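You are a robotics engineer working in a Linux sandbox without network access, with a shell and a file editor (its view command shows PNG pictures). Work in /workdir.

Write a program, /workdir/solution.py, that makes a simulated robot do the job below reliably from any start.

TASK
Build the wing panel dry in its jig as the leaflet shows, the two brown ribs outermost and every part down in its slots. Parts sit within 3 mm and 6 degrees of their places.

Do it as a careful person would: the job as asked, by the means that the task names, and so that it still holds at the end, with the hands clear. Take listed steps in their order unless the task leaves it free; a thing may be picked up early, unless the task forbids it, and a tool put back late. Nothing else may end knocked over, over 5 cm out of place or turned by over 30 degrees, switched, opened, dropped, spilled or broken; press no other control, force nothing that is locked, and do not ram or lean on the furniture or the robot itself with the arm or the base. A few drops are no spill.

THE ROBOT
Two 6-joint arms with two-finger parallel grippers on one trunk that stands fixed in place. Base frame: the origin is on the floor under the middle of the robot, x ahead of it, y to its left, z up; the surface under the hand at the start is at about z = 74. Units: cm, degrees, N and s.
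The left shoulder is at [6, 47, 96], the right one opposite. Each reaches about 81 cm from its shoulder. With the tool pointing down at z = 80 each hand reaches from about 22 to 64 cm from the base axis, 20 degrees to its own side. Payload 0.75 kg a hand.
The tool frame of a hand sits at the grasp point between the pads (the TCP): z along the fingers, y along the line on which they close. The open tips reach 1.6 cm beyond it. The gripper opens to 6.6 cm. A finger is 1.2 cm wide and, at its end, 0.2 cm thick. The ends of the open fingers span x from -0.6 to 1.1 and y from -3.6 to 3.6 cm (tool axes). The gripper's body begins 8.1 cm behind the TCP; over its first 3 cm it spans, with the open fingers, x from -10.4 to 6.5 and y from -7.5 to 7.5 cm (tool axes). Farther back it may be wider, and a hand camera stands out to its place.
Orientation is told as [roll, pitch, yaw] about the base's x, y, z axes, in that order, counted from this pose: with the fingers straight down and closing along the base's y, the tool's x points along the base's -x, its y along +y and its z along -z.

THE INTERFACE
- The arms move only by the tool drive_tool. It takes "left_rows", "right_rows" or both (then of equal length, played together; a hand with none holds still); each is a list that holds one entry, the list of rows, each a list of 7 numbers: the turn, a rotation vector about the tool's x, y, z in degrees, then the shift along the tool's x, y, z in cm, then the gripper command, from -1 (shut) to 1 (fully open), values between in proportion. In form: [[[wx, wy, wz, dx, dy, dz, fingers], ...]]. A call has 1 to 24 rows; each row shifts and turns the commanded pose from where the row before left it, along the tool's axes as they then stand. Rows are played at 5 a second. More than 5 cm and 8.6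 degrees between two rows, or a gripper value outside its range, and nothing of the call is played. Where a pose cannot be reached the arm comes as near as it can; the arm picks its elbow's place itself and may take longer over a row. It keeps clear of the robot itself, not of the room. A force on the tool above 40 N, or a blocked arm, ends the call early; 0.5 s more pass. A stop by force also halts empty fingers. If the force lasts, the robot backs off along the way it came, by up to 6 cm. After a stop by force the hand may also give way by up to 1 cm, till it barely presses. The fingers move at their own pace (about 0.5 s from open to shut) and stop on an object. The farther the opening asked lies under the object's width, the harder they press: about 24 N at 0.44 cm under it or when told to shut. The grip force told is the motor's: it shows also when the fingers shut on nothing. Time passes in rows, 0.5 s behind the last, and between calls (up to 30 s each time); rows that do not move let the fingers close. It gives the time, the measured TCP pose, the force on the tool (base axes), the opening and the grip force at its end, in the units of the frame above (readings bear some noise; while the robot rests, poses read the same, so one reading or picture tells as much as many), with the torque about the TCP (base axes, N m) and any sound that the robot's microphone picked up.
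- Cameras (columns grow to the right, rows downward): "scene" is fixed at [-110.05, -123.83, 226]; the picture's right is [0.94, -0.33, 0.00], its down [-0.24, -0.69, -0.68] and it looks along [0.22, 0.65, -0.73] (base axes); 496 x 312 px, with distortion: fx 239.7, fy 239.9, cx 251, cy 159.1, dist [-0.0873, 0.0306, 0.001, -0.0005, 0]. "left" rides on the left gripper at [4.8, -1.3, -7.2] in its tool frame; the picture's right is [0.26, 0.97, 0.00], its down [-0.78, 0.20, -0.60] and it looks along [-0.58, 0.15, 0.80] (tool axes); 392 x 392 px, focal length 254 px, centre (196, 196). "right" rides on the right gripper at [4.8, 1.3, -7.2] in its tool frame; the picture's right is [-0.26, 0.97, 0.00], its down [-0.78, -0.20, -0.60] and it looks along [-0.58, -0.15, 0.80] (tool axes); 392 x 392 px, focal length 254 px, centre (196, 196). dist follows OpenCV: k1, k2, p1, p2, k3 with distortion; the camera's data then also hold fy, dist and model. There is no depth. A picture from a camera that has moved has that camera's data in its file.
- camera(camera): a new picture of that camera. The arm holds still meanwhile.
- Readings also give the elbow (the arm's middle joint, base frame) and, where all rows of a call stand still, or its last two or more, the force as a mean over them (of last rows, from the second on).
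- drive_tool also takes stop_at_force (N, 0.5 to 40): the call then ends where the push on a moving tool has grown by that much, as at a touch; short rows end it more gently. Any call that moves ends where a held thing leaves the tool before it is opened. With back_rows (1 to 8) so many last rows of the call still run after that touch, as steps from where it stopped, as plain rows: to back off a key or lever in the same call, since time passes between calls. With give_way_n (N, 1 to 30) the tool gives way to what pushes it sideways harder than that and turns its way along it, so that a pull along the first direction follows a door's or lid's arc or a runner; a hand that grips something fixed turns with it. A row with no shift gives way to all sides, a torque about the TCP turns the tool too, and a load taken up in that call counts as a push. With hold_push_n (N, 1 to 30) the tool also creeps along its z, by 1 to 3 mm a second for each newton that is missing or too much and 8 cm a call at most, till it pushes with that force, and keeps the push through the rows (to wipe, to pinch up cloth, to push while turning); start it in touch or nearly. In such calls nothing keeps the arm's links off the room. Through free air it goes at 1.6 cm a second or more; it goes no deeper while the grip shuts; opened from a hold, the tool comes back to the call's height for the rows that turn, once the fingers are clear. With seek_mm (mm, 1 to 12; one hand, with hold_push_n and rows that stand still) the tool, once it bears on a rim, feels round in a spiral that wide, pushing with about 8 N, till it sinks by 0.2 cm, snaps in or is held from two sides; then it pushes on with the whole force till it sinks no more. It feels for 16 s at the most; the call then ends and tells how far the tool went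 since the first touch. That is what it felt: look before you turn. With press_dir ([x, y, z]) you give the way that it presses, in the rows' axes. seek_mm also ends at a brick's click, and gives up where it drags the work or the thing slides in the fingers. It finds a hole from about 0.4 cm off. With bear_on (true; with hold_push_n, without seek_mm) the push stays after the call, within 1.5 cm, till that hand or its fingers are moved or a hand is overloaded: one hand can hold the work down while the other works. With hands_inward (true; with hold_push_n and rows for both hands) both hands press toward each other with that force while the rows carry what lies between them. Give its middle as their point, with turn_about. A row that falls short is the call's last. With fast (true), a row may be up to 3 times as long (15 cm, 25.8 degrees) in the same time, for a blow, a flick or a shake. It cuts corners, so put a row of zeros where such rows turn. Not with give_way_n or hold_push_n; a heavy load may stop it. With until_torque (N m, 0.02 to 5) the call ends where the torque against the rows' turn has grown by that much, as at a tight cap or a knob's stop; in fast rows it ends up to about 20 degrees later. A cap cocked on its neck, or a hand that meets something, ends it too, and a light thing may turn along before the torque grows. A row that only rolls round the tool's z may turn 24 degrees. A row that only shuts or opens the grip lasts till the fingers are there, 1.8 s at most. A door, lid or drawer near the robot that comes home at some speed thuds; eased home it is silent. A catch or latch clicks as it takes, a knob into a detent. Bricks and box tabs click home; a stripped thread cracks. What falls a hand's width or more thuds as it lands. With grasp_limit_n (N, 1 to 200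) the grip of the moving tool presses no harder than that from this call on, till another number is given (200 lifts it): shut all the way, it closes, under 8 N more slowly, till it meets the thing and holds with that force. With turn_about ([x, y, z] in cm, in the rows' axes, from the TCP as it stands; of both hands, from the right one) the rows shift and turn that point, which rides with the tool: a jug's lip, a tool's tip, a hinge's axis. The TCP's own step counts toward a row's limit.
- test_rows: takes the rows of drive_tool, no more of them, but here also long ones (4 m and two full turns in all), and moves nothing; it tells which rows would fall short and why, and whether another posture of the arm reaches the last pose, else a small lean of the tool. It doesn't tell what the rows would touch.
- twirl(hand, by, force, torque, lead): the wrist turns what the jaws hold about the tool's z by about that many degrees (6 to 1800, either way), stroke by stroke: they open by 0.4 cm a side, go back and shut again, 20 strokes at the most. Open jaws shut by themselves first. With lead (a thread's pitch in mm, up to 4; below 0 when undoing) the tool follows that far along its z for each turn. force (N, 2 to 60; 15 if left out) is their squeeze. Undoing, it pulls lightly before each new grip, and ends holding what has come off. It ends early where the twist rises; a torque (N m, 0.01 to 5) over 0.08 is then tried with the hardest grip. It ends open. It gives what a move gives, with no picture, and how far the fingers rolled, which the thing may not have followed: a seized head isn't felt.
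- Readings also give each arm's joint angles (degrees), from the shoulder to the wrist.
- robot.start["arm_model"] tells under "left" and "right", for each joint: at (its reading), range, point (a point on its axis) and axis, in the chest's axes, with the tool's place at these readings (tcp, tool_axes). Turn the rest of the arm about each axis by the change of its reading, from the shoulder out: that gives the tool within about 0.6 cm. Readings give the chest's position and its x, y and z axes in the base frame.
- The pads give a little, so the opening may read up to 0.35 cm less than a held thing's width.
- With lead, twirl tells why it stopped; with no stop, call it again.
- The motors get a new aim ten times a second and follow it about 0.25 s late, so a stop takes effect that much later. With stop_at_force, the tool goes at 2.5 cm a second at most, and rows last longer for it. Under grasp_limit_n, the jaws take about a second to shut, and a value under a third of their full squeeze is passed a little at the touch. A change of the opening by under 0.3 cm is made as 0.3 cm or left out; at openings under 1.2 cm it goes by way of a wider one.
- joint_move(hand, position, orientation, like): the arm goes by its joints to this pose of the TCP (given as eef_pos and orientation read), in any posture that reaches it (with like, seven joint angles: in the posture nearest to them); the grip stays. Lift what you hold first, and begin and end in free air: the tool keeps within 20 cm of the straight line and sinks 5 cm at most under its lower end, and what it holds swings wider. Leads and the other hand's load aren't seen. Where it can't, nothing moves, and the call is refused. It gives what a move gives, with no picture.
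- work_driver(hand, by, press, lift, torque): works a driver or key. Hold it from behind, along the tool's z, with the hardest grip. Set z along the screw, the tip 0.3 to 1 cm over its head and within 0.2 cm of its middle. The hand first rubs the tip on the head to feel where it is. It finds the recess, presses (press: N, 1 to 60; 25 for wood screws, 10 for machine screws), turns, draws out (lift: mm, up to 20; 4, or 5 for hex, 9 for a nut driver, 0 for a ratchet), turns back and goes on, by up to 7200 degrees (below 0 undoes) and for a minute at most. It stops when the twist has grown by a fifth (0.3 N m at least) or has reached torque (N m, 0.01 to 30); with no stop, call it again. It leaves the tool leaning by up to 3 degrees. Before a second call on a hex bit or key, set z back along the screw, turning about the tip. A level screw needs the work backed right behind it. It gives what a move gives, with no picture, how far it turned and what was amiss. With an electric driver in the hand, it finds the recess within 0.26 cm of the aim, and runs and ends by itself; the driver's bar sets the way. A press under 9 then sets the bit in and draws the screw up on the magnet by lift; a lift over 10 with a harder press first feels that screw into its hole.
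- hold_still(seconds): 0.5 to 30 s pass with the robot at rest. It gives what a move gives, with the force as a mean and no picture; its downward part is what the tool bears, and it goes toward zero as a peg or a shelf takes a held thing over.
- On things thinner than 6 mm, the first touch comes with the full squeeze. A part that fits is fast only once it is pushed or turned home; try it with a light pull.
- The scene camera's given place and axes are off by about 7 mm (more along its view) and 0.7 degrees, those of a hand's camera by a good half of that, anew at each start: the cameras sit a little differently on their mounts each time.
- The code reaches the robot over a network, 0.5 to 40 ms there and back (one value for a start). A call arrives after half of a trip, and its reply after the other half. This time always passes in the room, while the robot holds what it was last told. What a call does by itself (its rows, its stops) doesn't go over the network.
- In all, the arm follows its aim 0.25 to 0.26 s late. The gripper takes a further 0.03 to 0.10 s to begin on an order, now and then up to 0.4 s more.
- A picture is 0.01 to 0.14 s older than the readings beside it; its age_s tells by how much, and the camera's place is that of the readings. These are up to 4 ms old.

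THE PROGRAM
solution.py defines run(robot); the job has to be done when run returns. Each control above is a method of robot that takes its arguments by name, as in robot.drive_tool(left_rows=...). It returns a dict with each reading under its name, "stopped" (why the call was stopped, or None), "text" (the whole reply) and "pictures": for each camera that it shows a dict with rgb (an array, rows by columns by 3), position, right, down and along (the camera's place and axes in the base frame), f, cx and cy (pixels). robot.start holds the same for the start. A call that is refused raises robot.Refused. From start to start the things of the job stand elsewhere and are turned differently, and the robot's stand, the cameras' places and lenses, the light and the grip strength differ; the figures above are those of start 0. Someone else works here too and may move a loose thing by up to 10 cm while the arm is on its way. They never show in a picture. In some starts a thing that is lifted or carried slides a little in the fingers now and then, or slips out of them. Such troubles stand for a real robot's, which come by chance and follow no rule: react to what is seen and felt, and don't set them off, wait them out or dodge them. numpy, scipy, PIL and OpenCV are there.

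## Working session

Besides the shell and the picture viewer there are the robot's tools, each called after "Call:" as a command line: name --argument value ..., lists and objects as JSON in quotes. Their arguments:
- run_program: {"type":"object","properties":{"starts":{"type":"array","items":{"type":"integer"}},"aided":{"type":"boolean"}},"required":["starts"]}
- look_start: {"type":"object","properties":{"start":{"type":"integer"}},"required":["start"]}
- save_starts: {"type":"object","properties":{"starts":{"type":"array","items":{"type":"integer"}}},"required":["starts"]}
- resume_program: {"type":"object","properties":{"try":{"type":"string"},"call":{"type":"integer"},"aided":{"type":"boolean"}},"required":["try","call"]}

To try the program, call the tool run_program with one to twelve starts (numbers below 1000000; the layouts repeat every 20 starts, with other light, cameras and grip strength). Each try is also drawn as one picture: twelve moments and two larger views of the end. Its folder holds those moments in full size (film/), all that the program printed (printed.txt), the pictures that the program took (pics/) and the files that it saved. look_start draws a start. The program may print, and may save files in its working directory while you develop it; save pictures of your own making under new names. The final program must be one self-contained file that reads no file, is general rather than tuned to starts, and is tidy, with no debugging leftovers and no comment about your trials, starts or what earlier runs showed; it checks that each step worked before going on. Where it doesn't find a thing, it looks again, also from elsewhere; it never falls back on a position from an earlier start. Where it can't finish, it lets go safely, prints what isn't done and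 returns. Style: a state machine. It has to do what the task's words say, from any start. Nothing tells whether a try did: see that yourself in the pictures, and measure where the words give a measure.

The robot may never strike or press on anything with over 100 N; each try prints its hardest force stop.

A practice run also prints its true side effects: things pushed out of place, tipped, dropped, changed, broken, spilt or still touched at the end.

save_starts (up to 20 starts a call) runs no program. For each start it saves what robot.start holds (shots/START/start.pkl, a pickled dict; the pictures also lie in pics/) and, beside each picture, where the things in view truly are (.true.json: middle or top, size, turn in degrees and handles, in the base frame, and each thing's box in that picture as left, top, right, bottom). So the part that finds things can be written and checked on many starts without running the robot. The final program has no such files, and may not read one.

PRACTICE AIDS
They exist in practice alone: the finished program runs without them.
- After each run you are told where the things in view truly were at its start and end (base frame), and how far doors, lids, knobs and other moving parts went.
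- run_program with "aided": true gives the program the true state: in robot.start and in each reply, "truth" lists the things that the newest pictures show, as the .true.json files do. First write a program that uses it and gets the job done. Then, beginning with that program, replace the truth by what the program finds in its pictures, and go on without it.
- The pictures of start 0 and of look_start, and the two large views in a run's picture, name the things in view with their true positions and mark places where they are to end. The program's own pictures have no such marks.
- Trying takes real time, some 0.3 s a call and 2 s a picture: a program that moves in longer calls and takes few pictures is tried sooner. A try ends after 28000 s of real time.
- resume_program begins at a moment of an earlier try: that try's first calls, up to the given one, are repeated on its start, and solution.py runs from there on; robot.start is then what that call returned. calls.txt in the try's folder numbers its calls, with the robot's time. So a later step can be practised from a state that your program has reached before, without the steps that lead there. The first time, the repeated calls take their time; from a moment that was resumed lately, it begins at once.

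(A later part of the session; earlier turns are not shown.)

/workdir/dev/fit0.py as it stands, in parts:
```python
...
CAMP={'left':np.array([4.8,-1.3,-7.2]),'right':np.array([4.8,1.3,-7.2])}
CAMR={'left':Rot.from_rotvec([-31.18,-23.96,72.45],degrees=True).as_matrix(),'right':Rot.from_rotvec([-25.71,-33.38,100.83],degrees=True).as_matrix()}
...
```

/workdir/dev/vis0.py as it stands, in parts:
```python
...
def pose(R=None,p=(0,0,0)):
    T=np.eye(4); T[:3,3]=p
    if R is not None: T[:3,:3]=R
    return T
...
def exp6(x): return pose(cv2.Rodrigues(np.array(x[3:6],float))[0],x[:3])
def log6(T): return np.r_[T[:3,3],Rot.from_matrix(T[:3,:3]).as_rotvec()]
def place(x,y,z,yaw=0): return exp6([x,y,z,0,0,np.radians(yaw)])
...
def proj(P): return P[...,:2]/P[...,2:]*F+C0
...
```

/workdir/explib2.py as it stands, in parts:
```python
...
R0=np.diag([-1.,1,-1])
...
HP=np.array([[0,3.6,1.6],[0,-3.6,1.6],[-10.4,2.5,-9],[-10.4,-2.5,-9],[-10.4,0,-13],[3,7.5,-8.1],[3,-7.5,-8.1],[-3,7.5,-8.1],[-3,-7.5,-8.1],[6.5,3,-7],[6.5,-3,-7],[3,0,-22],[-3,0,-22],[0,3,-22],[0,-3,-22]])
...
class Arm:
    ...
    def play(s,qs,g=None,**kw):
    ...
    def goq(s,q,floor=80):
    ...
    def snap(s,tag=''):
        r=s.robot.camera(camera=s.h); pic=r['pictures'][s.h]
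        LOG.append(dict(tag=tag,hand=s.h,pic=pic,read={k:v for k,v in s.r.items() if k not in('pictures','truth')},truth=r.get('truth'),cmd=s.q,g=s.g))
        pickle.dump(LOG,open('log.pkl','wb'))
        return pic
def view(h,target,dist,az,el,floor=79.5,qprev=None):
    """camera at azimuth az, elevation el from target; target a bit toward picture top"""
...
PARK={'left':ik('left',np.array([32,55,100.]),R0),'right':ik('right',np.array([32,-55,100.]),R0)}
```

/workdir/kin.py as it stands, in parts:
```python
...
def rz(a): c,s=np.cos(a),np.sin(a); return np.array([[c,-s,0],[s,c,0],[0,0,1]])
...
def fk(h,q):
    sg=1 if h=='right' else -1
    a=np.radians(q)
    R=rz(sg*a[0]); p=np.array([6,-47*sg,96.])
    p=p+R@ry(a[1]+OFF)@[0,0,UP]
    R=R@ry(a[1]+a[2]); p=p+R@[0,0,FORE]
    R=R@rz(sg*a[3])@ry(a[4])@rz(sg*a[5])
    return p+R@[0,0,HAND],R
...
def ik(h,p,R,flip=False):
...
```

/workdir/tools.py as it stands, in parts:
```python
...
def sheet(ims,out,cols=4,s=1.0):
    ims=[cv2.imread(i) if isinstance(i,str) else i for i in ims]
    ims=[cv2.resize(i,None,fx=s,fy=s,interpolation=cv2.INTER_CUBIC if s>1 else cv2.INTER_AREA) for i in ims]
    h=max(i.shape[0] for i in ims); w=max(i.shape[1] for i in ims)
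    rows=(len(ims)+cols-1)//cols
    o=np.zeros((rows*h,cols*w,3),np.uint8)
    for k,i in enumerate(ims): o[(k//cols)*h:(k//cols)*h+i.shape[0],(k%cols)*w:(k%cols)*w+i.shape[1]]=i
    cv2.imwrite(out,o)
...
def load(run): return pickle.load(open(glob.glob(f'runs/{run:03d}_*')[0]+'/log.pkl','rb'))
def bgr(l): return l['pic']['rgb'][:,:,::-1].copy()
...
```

View /workdir/tmp/a.png

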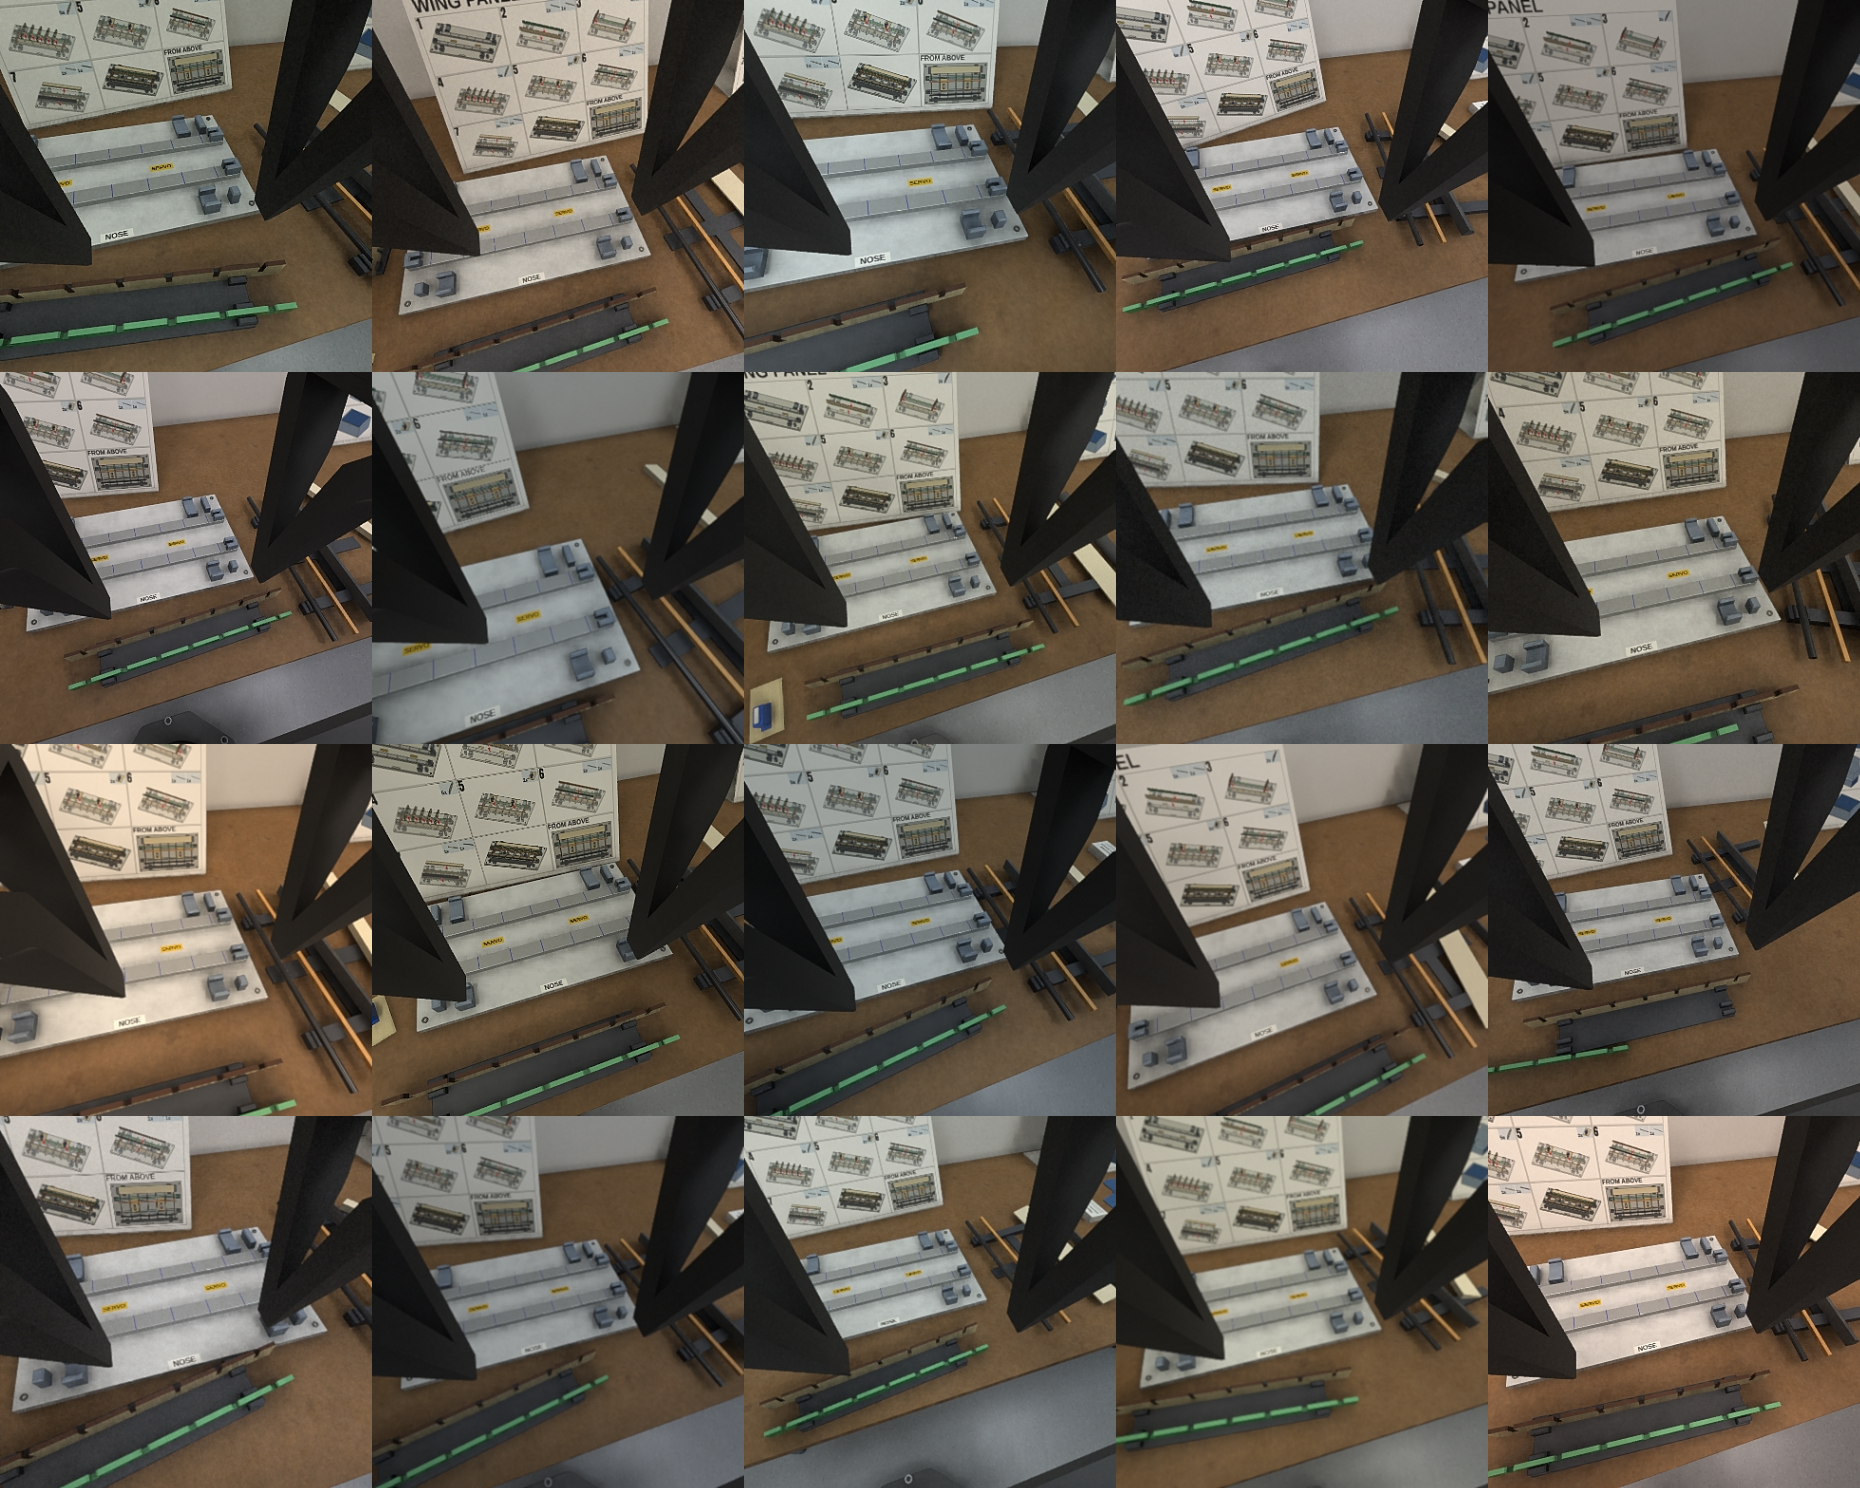

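View /workdir/tmp/b.png

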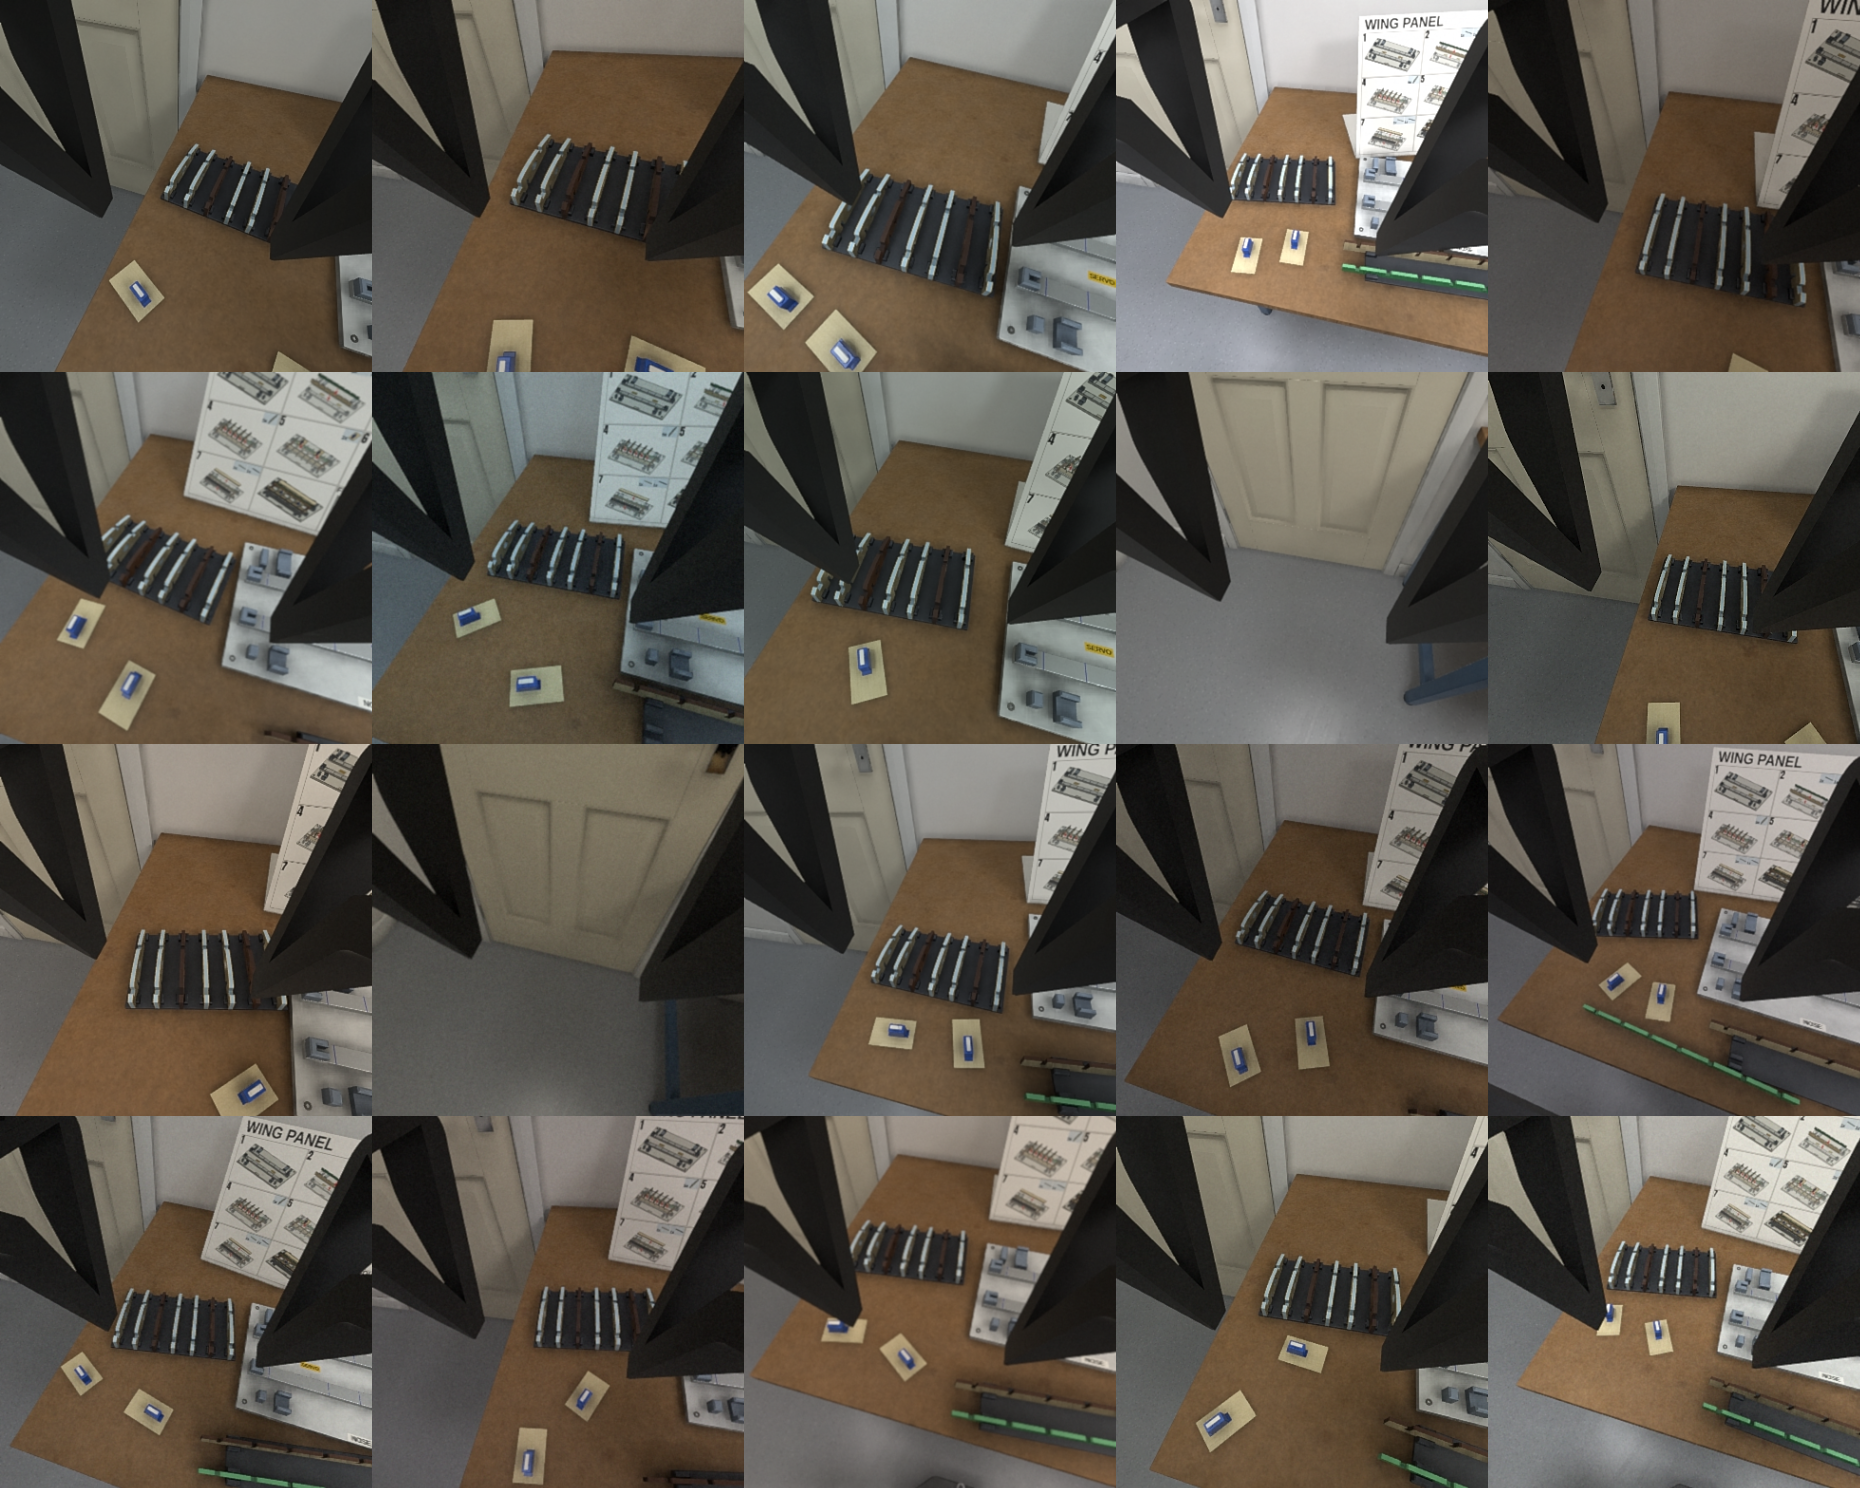

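```bash
cd /workdir && cat > plan3.py <<'E'
def run(robot):
    A={h:Arm(robot,h) for h in('left','right')}
    for h in A: A[h].goq(PARK[h])
    def shot(tag):
        A['left'].r=A['right'].r=robot.hold_still(seconds=0.5); A['left'].snap(tag)
    P=np.array([34,-12,92.])
    A['right'].goq(ik('right',P,R0))
    for dist,tz in((27,101),(15,95)):
        for el in(0,5,10,15,20,30):
            q=view('left',[34,-12,tz],dist,90,el)
            if q is not None: break
        print(el,q)
        A['left'].goq(q)
        for yaw,g in((0,1),(45,1),(90,1),(90,-0.5),(90,-1),(0,-1),(-45,-1),(-90,-1),(-90,1)):
            if dist<20 and yaw in(45,90): continue
            A['right'].g=g; A['right'].goq(ik('right',P,rz(np.radians(-yaw))@R0)); A['right'].play([A['right'].q]*3); shot(f'{yaw} {g}')
        A['right'].goq(ik('right',P,R0))
E
cat kin.py explib2.py plan3.py > solution.py; python - <<'E'
exec(open('solution.py').read())
for dist,tz in((27,101),(15,95)):
    for el in(0,5,10,15,20,30):
        q=view('left',[34,-12,tz],dist,90,el)
        if q is not None: break
    print(el,q,fk('left',q))
    p,R=fk('left',q); print(np.round(p+HP@R.T,1))
for yaw in(0,45,90,-90): print(ik('right',np.array([34,-12,92.]),rz(np.radians(-yaw))@R0),np.round(rz(np.radians(-yaw))@R0@[-10.4,0,0],1))
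E
```

```text
0 [  41.40520913    7.79635378  106.4037936    61.5019913    43.25365654
 -102.22795388] (array([ 34.02451547,   6.25497468, 100.69351802]), array([[ 2.55907306e-01,  9.66701177e-01, -5.33471286e-04],
       [ 5.76789016e-01, -1.53131692e-01, -8.02412061e-01],
       [-7.75774375e-01,  2.05035408e-01, -5.96770140e-01]]))
[[ 37.5   4.4 100.5]
 [ 30.5   5.5  99. ]
 [ 33.8   7.1 114.6]
 [ 29.    7.9 113.6]
 [ 31.4  10.7 116.5]
 [ 42.   13.3 104.7]
 [ 27.5  15.6 101.7]
 [ 40.5   9.9 109.4]
 [ 26.   12.2 106.3]
 [ 38.6  15.2 100.4]
 [ 32.8  16.1  99.2]
 [ 34.8  25.6 111.5]
 [ 33.3  22.2 116.1]
 [ 36.9  23.4 114.4]
 [ 31.1  24.4 113.2]]
0 [ 52.63945389  27.67100864  88.37223193  62.25993899  33.41066684
 -97.11748733] (array([34.02451547, -5.74502532, 94.69351802]), array([[ 2.55907306e-01,  9.66701177e-01, -5.33471286e-04],
       [ 5.76789016e-01, -1.53131692e-01, -8.02412061e-01],
       [-7.75774375e-01,  2.05035408e-01, -5.96770140e-01]]))
[[ 37.5  -7.6  94.5]
 [ 30.5  -6.5  93. ]
 [ 33.8  -4.9 108.6]
 [ 29.   -4.1 107.6]
 [ 31.4  -1.3 110.5]
 [ 42.    1.3  98.7]
 [ 27.5   3.6  95.7]
 [ 40.5  -2.1 103.4]
 [ 26.    0.2 100.3]
 [ 38.6   3.2  94.4]
 [ 32.8   4.1  93.2]
 [ 34.8  13.6 105.5]
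 [ 33.3  10.2 110.1]
 [ 36.9  11.4 108.4]
 [ 31.1  12.4 107.2]]
[51.34019175 21.26436241 87.8254165   0.         70.91022108 51.34019175] [10.4  0.   0. ]
[51.34019175 21.26436241 87.8254165   0.         70.91022108 96.34019175] [ 7.4 -7.4  0. ]
[ 51.34019175  21.26436241  87.8254165    0.          70.91022108
 141.34019175] [  0.  -10.4   0. ]
[ 51.34019175  21.26436241  87.8254165    0.          70.91022108
 -38.65980825] [ 0.  10.4  0. ]
```

```bash
cd /workdir && sed -i 's/(15,95)/(21,95)/; s/if dist<20 and yaw in(45,90)/if dist<22 and yaw in(-45,-90)/' plan3.py && cat kin.py explib2.py plan3.py > solution.py
```

```text
(no output)
```

Call:
run_program --starts '[2]' --aided true

```text
start 2: the program ran to its end; ended at 84 s after 67 calls; force stops 0; side effects: none; picture: runs/008_start2/film.png
truly, at the start (base frame, cm): main spar middle [34.7, 4.9, 76.0], turned -87.0 degrees; rear spar middle [30.7, 4.7, 75.5], turned -87.0 degrees; end rib middle [50.0, 32.7, 76.1], turned -87.0 degrees; foam core rib middle [49.6, 39.7, 76.1], turned -87.0 degrees; foam core rib middle [49.8, 36.2, 76.1], turned -87.0 degrees; foam core rib middle [50.2, 29.2, 76.1], turned -87.0 degrees; foam core rib middle [50.4, 25.7, 76.1], turned -87.0 degrees; foam core rib middle [50.8, 18.7, 76.1], turned -87.0 degrees; end rib middle [50.6, 22.2, 76.1], turned -87.0 degrees; servo mount middle [33.8, 32.5, 75.5], turned -20.0 degrees; servo mount middle [36.3, 42.0, 75.5], turned -17.0 degrees; carbon tube middle [48.4, -27.3, 75.9], turned 2.0 degrees; spruce stringer middle [48.6, -31.2, 75.8], turned 2.0 degrees; leading edge strip middle [48.7, -36.0, 76.5], turned 2.0 degrees; trailing edge strip middle [56.1, -49.3, 74.6], turned -1.0 degrees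; spar holder middle [32.7, 4.8, 74.8], turned -87.0 degrees
truly, at the end (base frame, cm): main spar middle [34.7, 4.9, 76.0], turned -87.0 degrees; rear spar middle [30.7, 4.7, 75.5], turned -87.0 degrees; foam core rib middle [50.8, 18.7, 76.1], turned -87.0 degrees; carbon tube middle [48.4, -27.3, 75.9], turned 2.0 degrees; spruce stringer middle [48.6, -31.2, 75.8], turned 2.0 degrees; leading edge strip middle [48.7, -36.0, 76.5], turned 2.0 degrees; trailing edge strip middle [56.1, -49.3, 74.6], turned -1.0 degrees; spar holder middle [32.7, 4.8, 74.8], turned -87.0 degrees; strip holder middle [48.7, -35.4, 75.0], turned -88.0 degrees; rib holder middle [50.2, 29.2, 74.7], turned -87.0 degrees; wing panel leaflet middle [78.2, -8.3, 87.3], turned -92.0 degrees
truly, parts that move: blue mailer left inner wall turns from 90 (shut) to 0 (open) degrees: 0 at the start, 0 to 0 on the way, 0 at the end
0 [  41.40520913    7.79635378  106.4037936    61.5019913    43.25365654
 -102.22795388]
0 [  47.61711933   20.03606529  101.11218576   69.31798034   35.35012785
 -108.57268183]
```

```bash
cd /workdir && python - <<'E'
from tools import *
L=load(8); print([l['tag'] for l in L])
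sheet([(255*(bgr(l)/255.)**0.55).astype(np.uint8) for l in L],'tmp/a.png',5,1)
E
```

```text
['0 1', '45 1', '90 1', '90 -0.5', '90 -1', '0 -1', '-45 -1', '-90 -1', '-90 1', '0 1', '45 1', '90 1', '90 -0.5', '90 -1', '0 -1']
```

View /workdir/tmp/a.png

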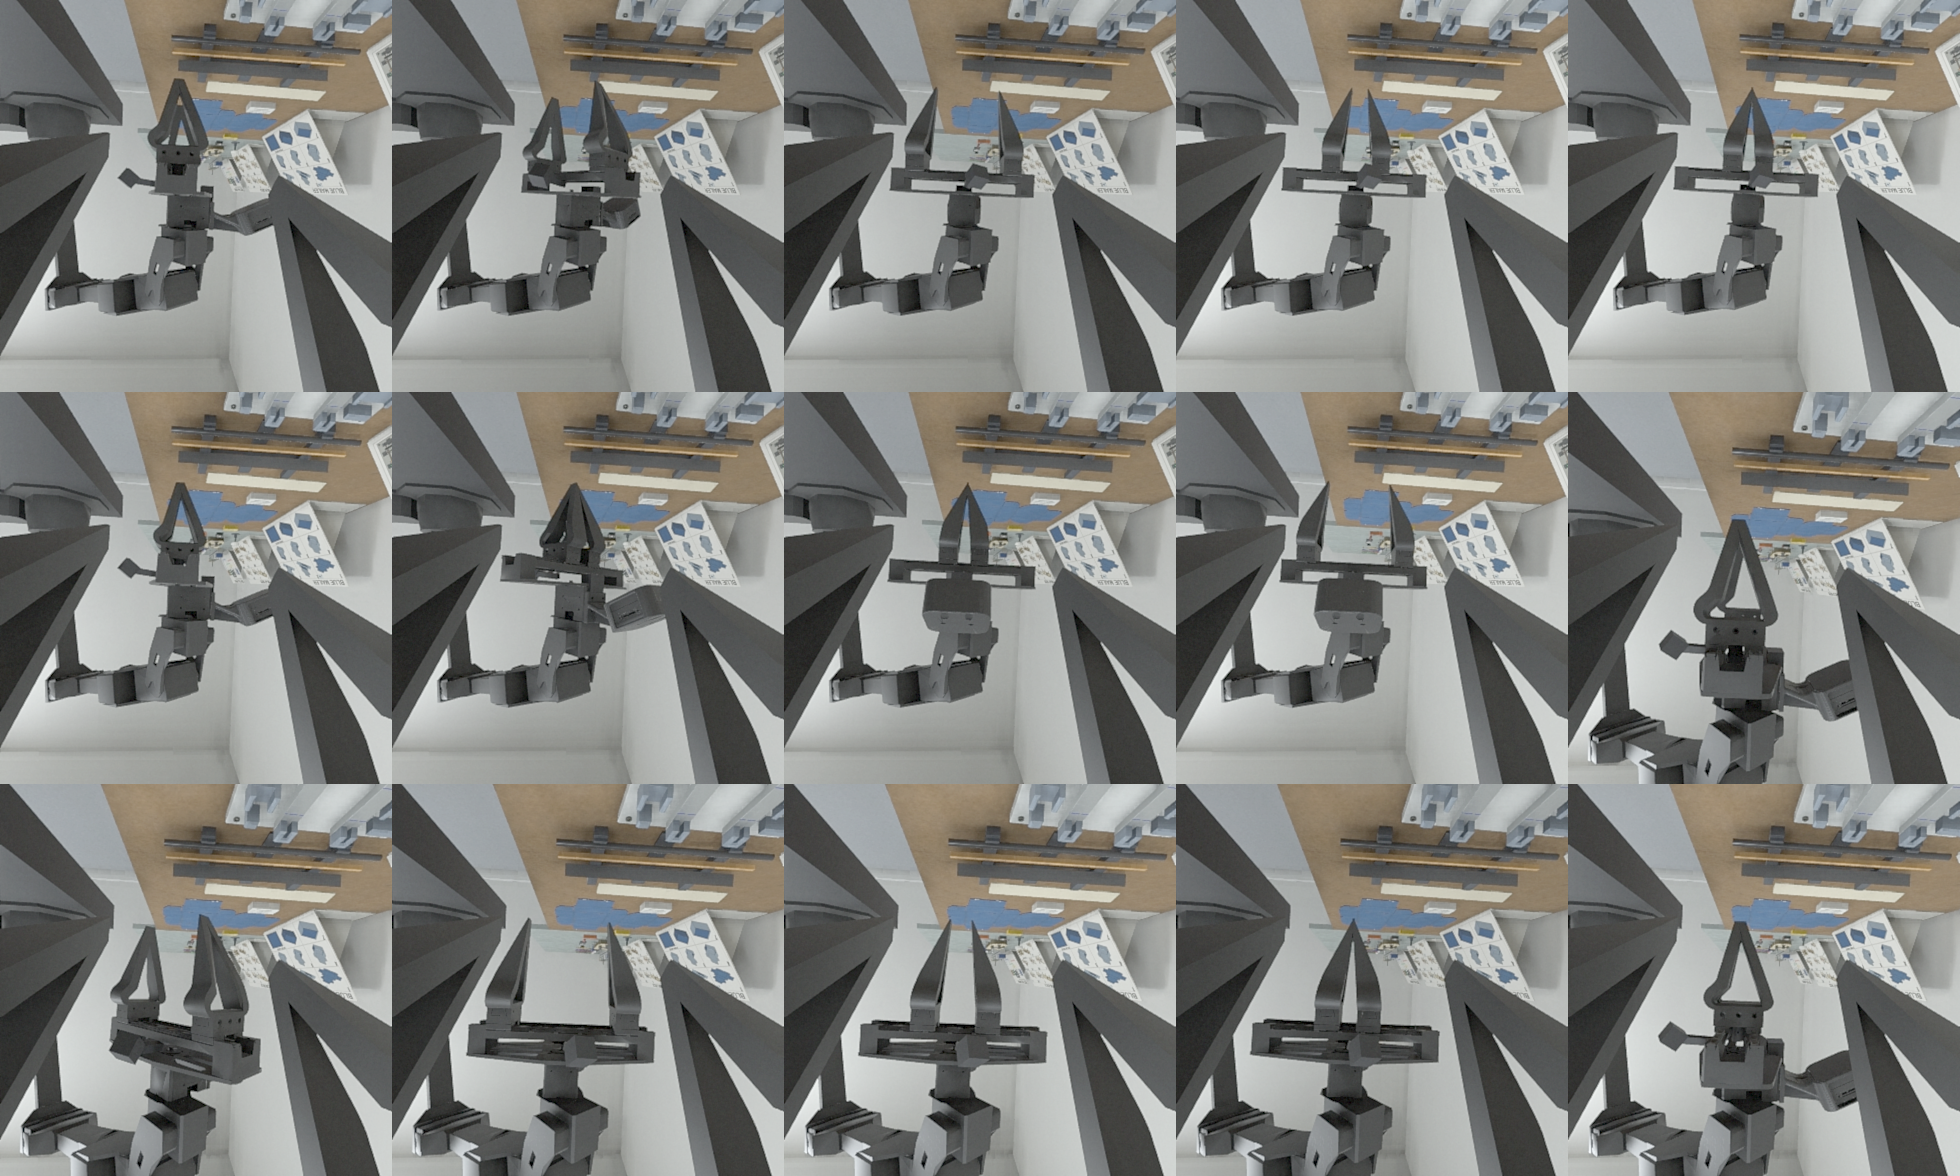

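```bash
cd /workdir && cat > dev/kerr3.py <<'E'
from fit0 import *
from scipy.optimize import least_squares
def ori2R(o): return Rot.from_euler('xyz',o,degrees=True).as_matrix()@R0
def rq(r,h): return kin.ik(h,np.array(r[h+'_eef_pos']),ori2R(r[h+'_orientation']))
U=np.array([1,1,1,np.pi/180,np.pi/180,np.pi/180])
def tool(h,q,x):
    p,R=kin.fk(h,q+x[6:12]); B=place(6,47*(1 if h=='left' else -1),96)
    return B@exp6(x[12:18]*U)@inv(B)@pose(R,p)
def camera(h,q,x): return tool(h,q,x)@exp6(x[:6]*U)@pose(CAMR[h],CAMP[h])
if __name__=='__main__':
    L=load(5); par,O,cams=pickle.load(open('tmp/ba.pkl','rb')); X={}
    for h in('left','right'):
        ks=[k for k in sorted(cams) if L[k]['hand']==h]
        def res(x): return np.r_[np.ravel([log6(inv(camera(h,rq(L[k]['read'],h),x))@cams[k])*[1,1,1,20,20,20] for k in ks]),x*0.003]
        r=least_squares(res,np.zeros(18),loss='soft_l1',f_scale=0.03); e=res(r.x)[:-18].reshape(-1,6); X[h]=r.x
        print(h,r.x,np.median(abs(e),0)*[10,10,10,28.6,28.6,28.6])
    pickle.dump(X,open('tmp/cal2.pkl','wb'))
    L=load(8); ims=[]
    for k,plane in((9,'xz'),(14,'xz'),(11,'yz'),(13,'yz'),(5,'xz'),(7,'yz')):
        l=L[k]; C=camera('left',rq(l['read'],'left'),X['left']); T=tool('right',rq(l['read'],'right'),X['right']); s=26
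        u,v=np.meshgrid(np.arange(-12*s,9*s)/s,np.arange(-22*s,4*s)/s)
        P=np.stack([u,0*u,v] if plane=='xz' else [0*u,u,v],-1); uv=proj(app(inv(C)@T,P)).astype(np.float32)
        im=cv2.remap((255*(bgr(l)/255.)**0.55).astype(np.uint8),uv,None,cv2.INTER_CUBIC)
        for a in range(-12,9,2):
            for b in range(-22,4,2): cv2.circle(im,((a+12)*s,(b+22)*s),1,(0,255,255) if a and b else(0,0,255),-1)
        print(k,l['read']['right_width'],app(inv(T)@C,[0,0,0])); ims.append(im)
    sheet(ims,'tmp/a.png',3)
E
python dev/kerr3.py
```

```text
left [ 0.37  0.05  0.18  0.64  0.38 -0.98 -0.53 -0.35  0.15  2.84 -1.92  0.98 -0.62  0.13  0.05 -0.14  0.33  0.52] [0.19 0.17 0.15 0.61 0.68 0.39]
right [-0.07  0.07  0.27 -0.03  0.38 -0.7   0.29 -0.07  0.33 -1.81  1.56 -0.7   0.68  0.12 -0.   -0.16 -0.1   0.3 ] [0.23 0.25 0.2  0.68 0.66 0.4 ]
9 6.61 [-0.8  22.09 -3.82]
14 0.0 [-0.65 21.97 -4.  ]
11 6.61 [22.01  0.74 -3.94]
13 0.0 [21.88  0.73 -3.94]
5 0.0 [ -0.3   27.79 -10.47]
7 0.0 [-27.75  -0.49 -10.41]
```

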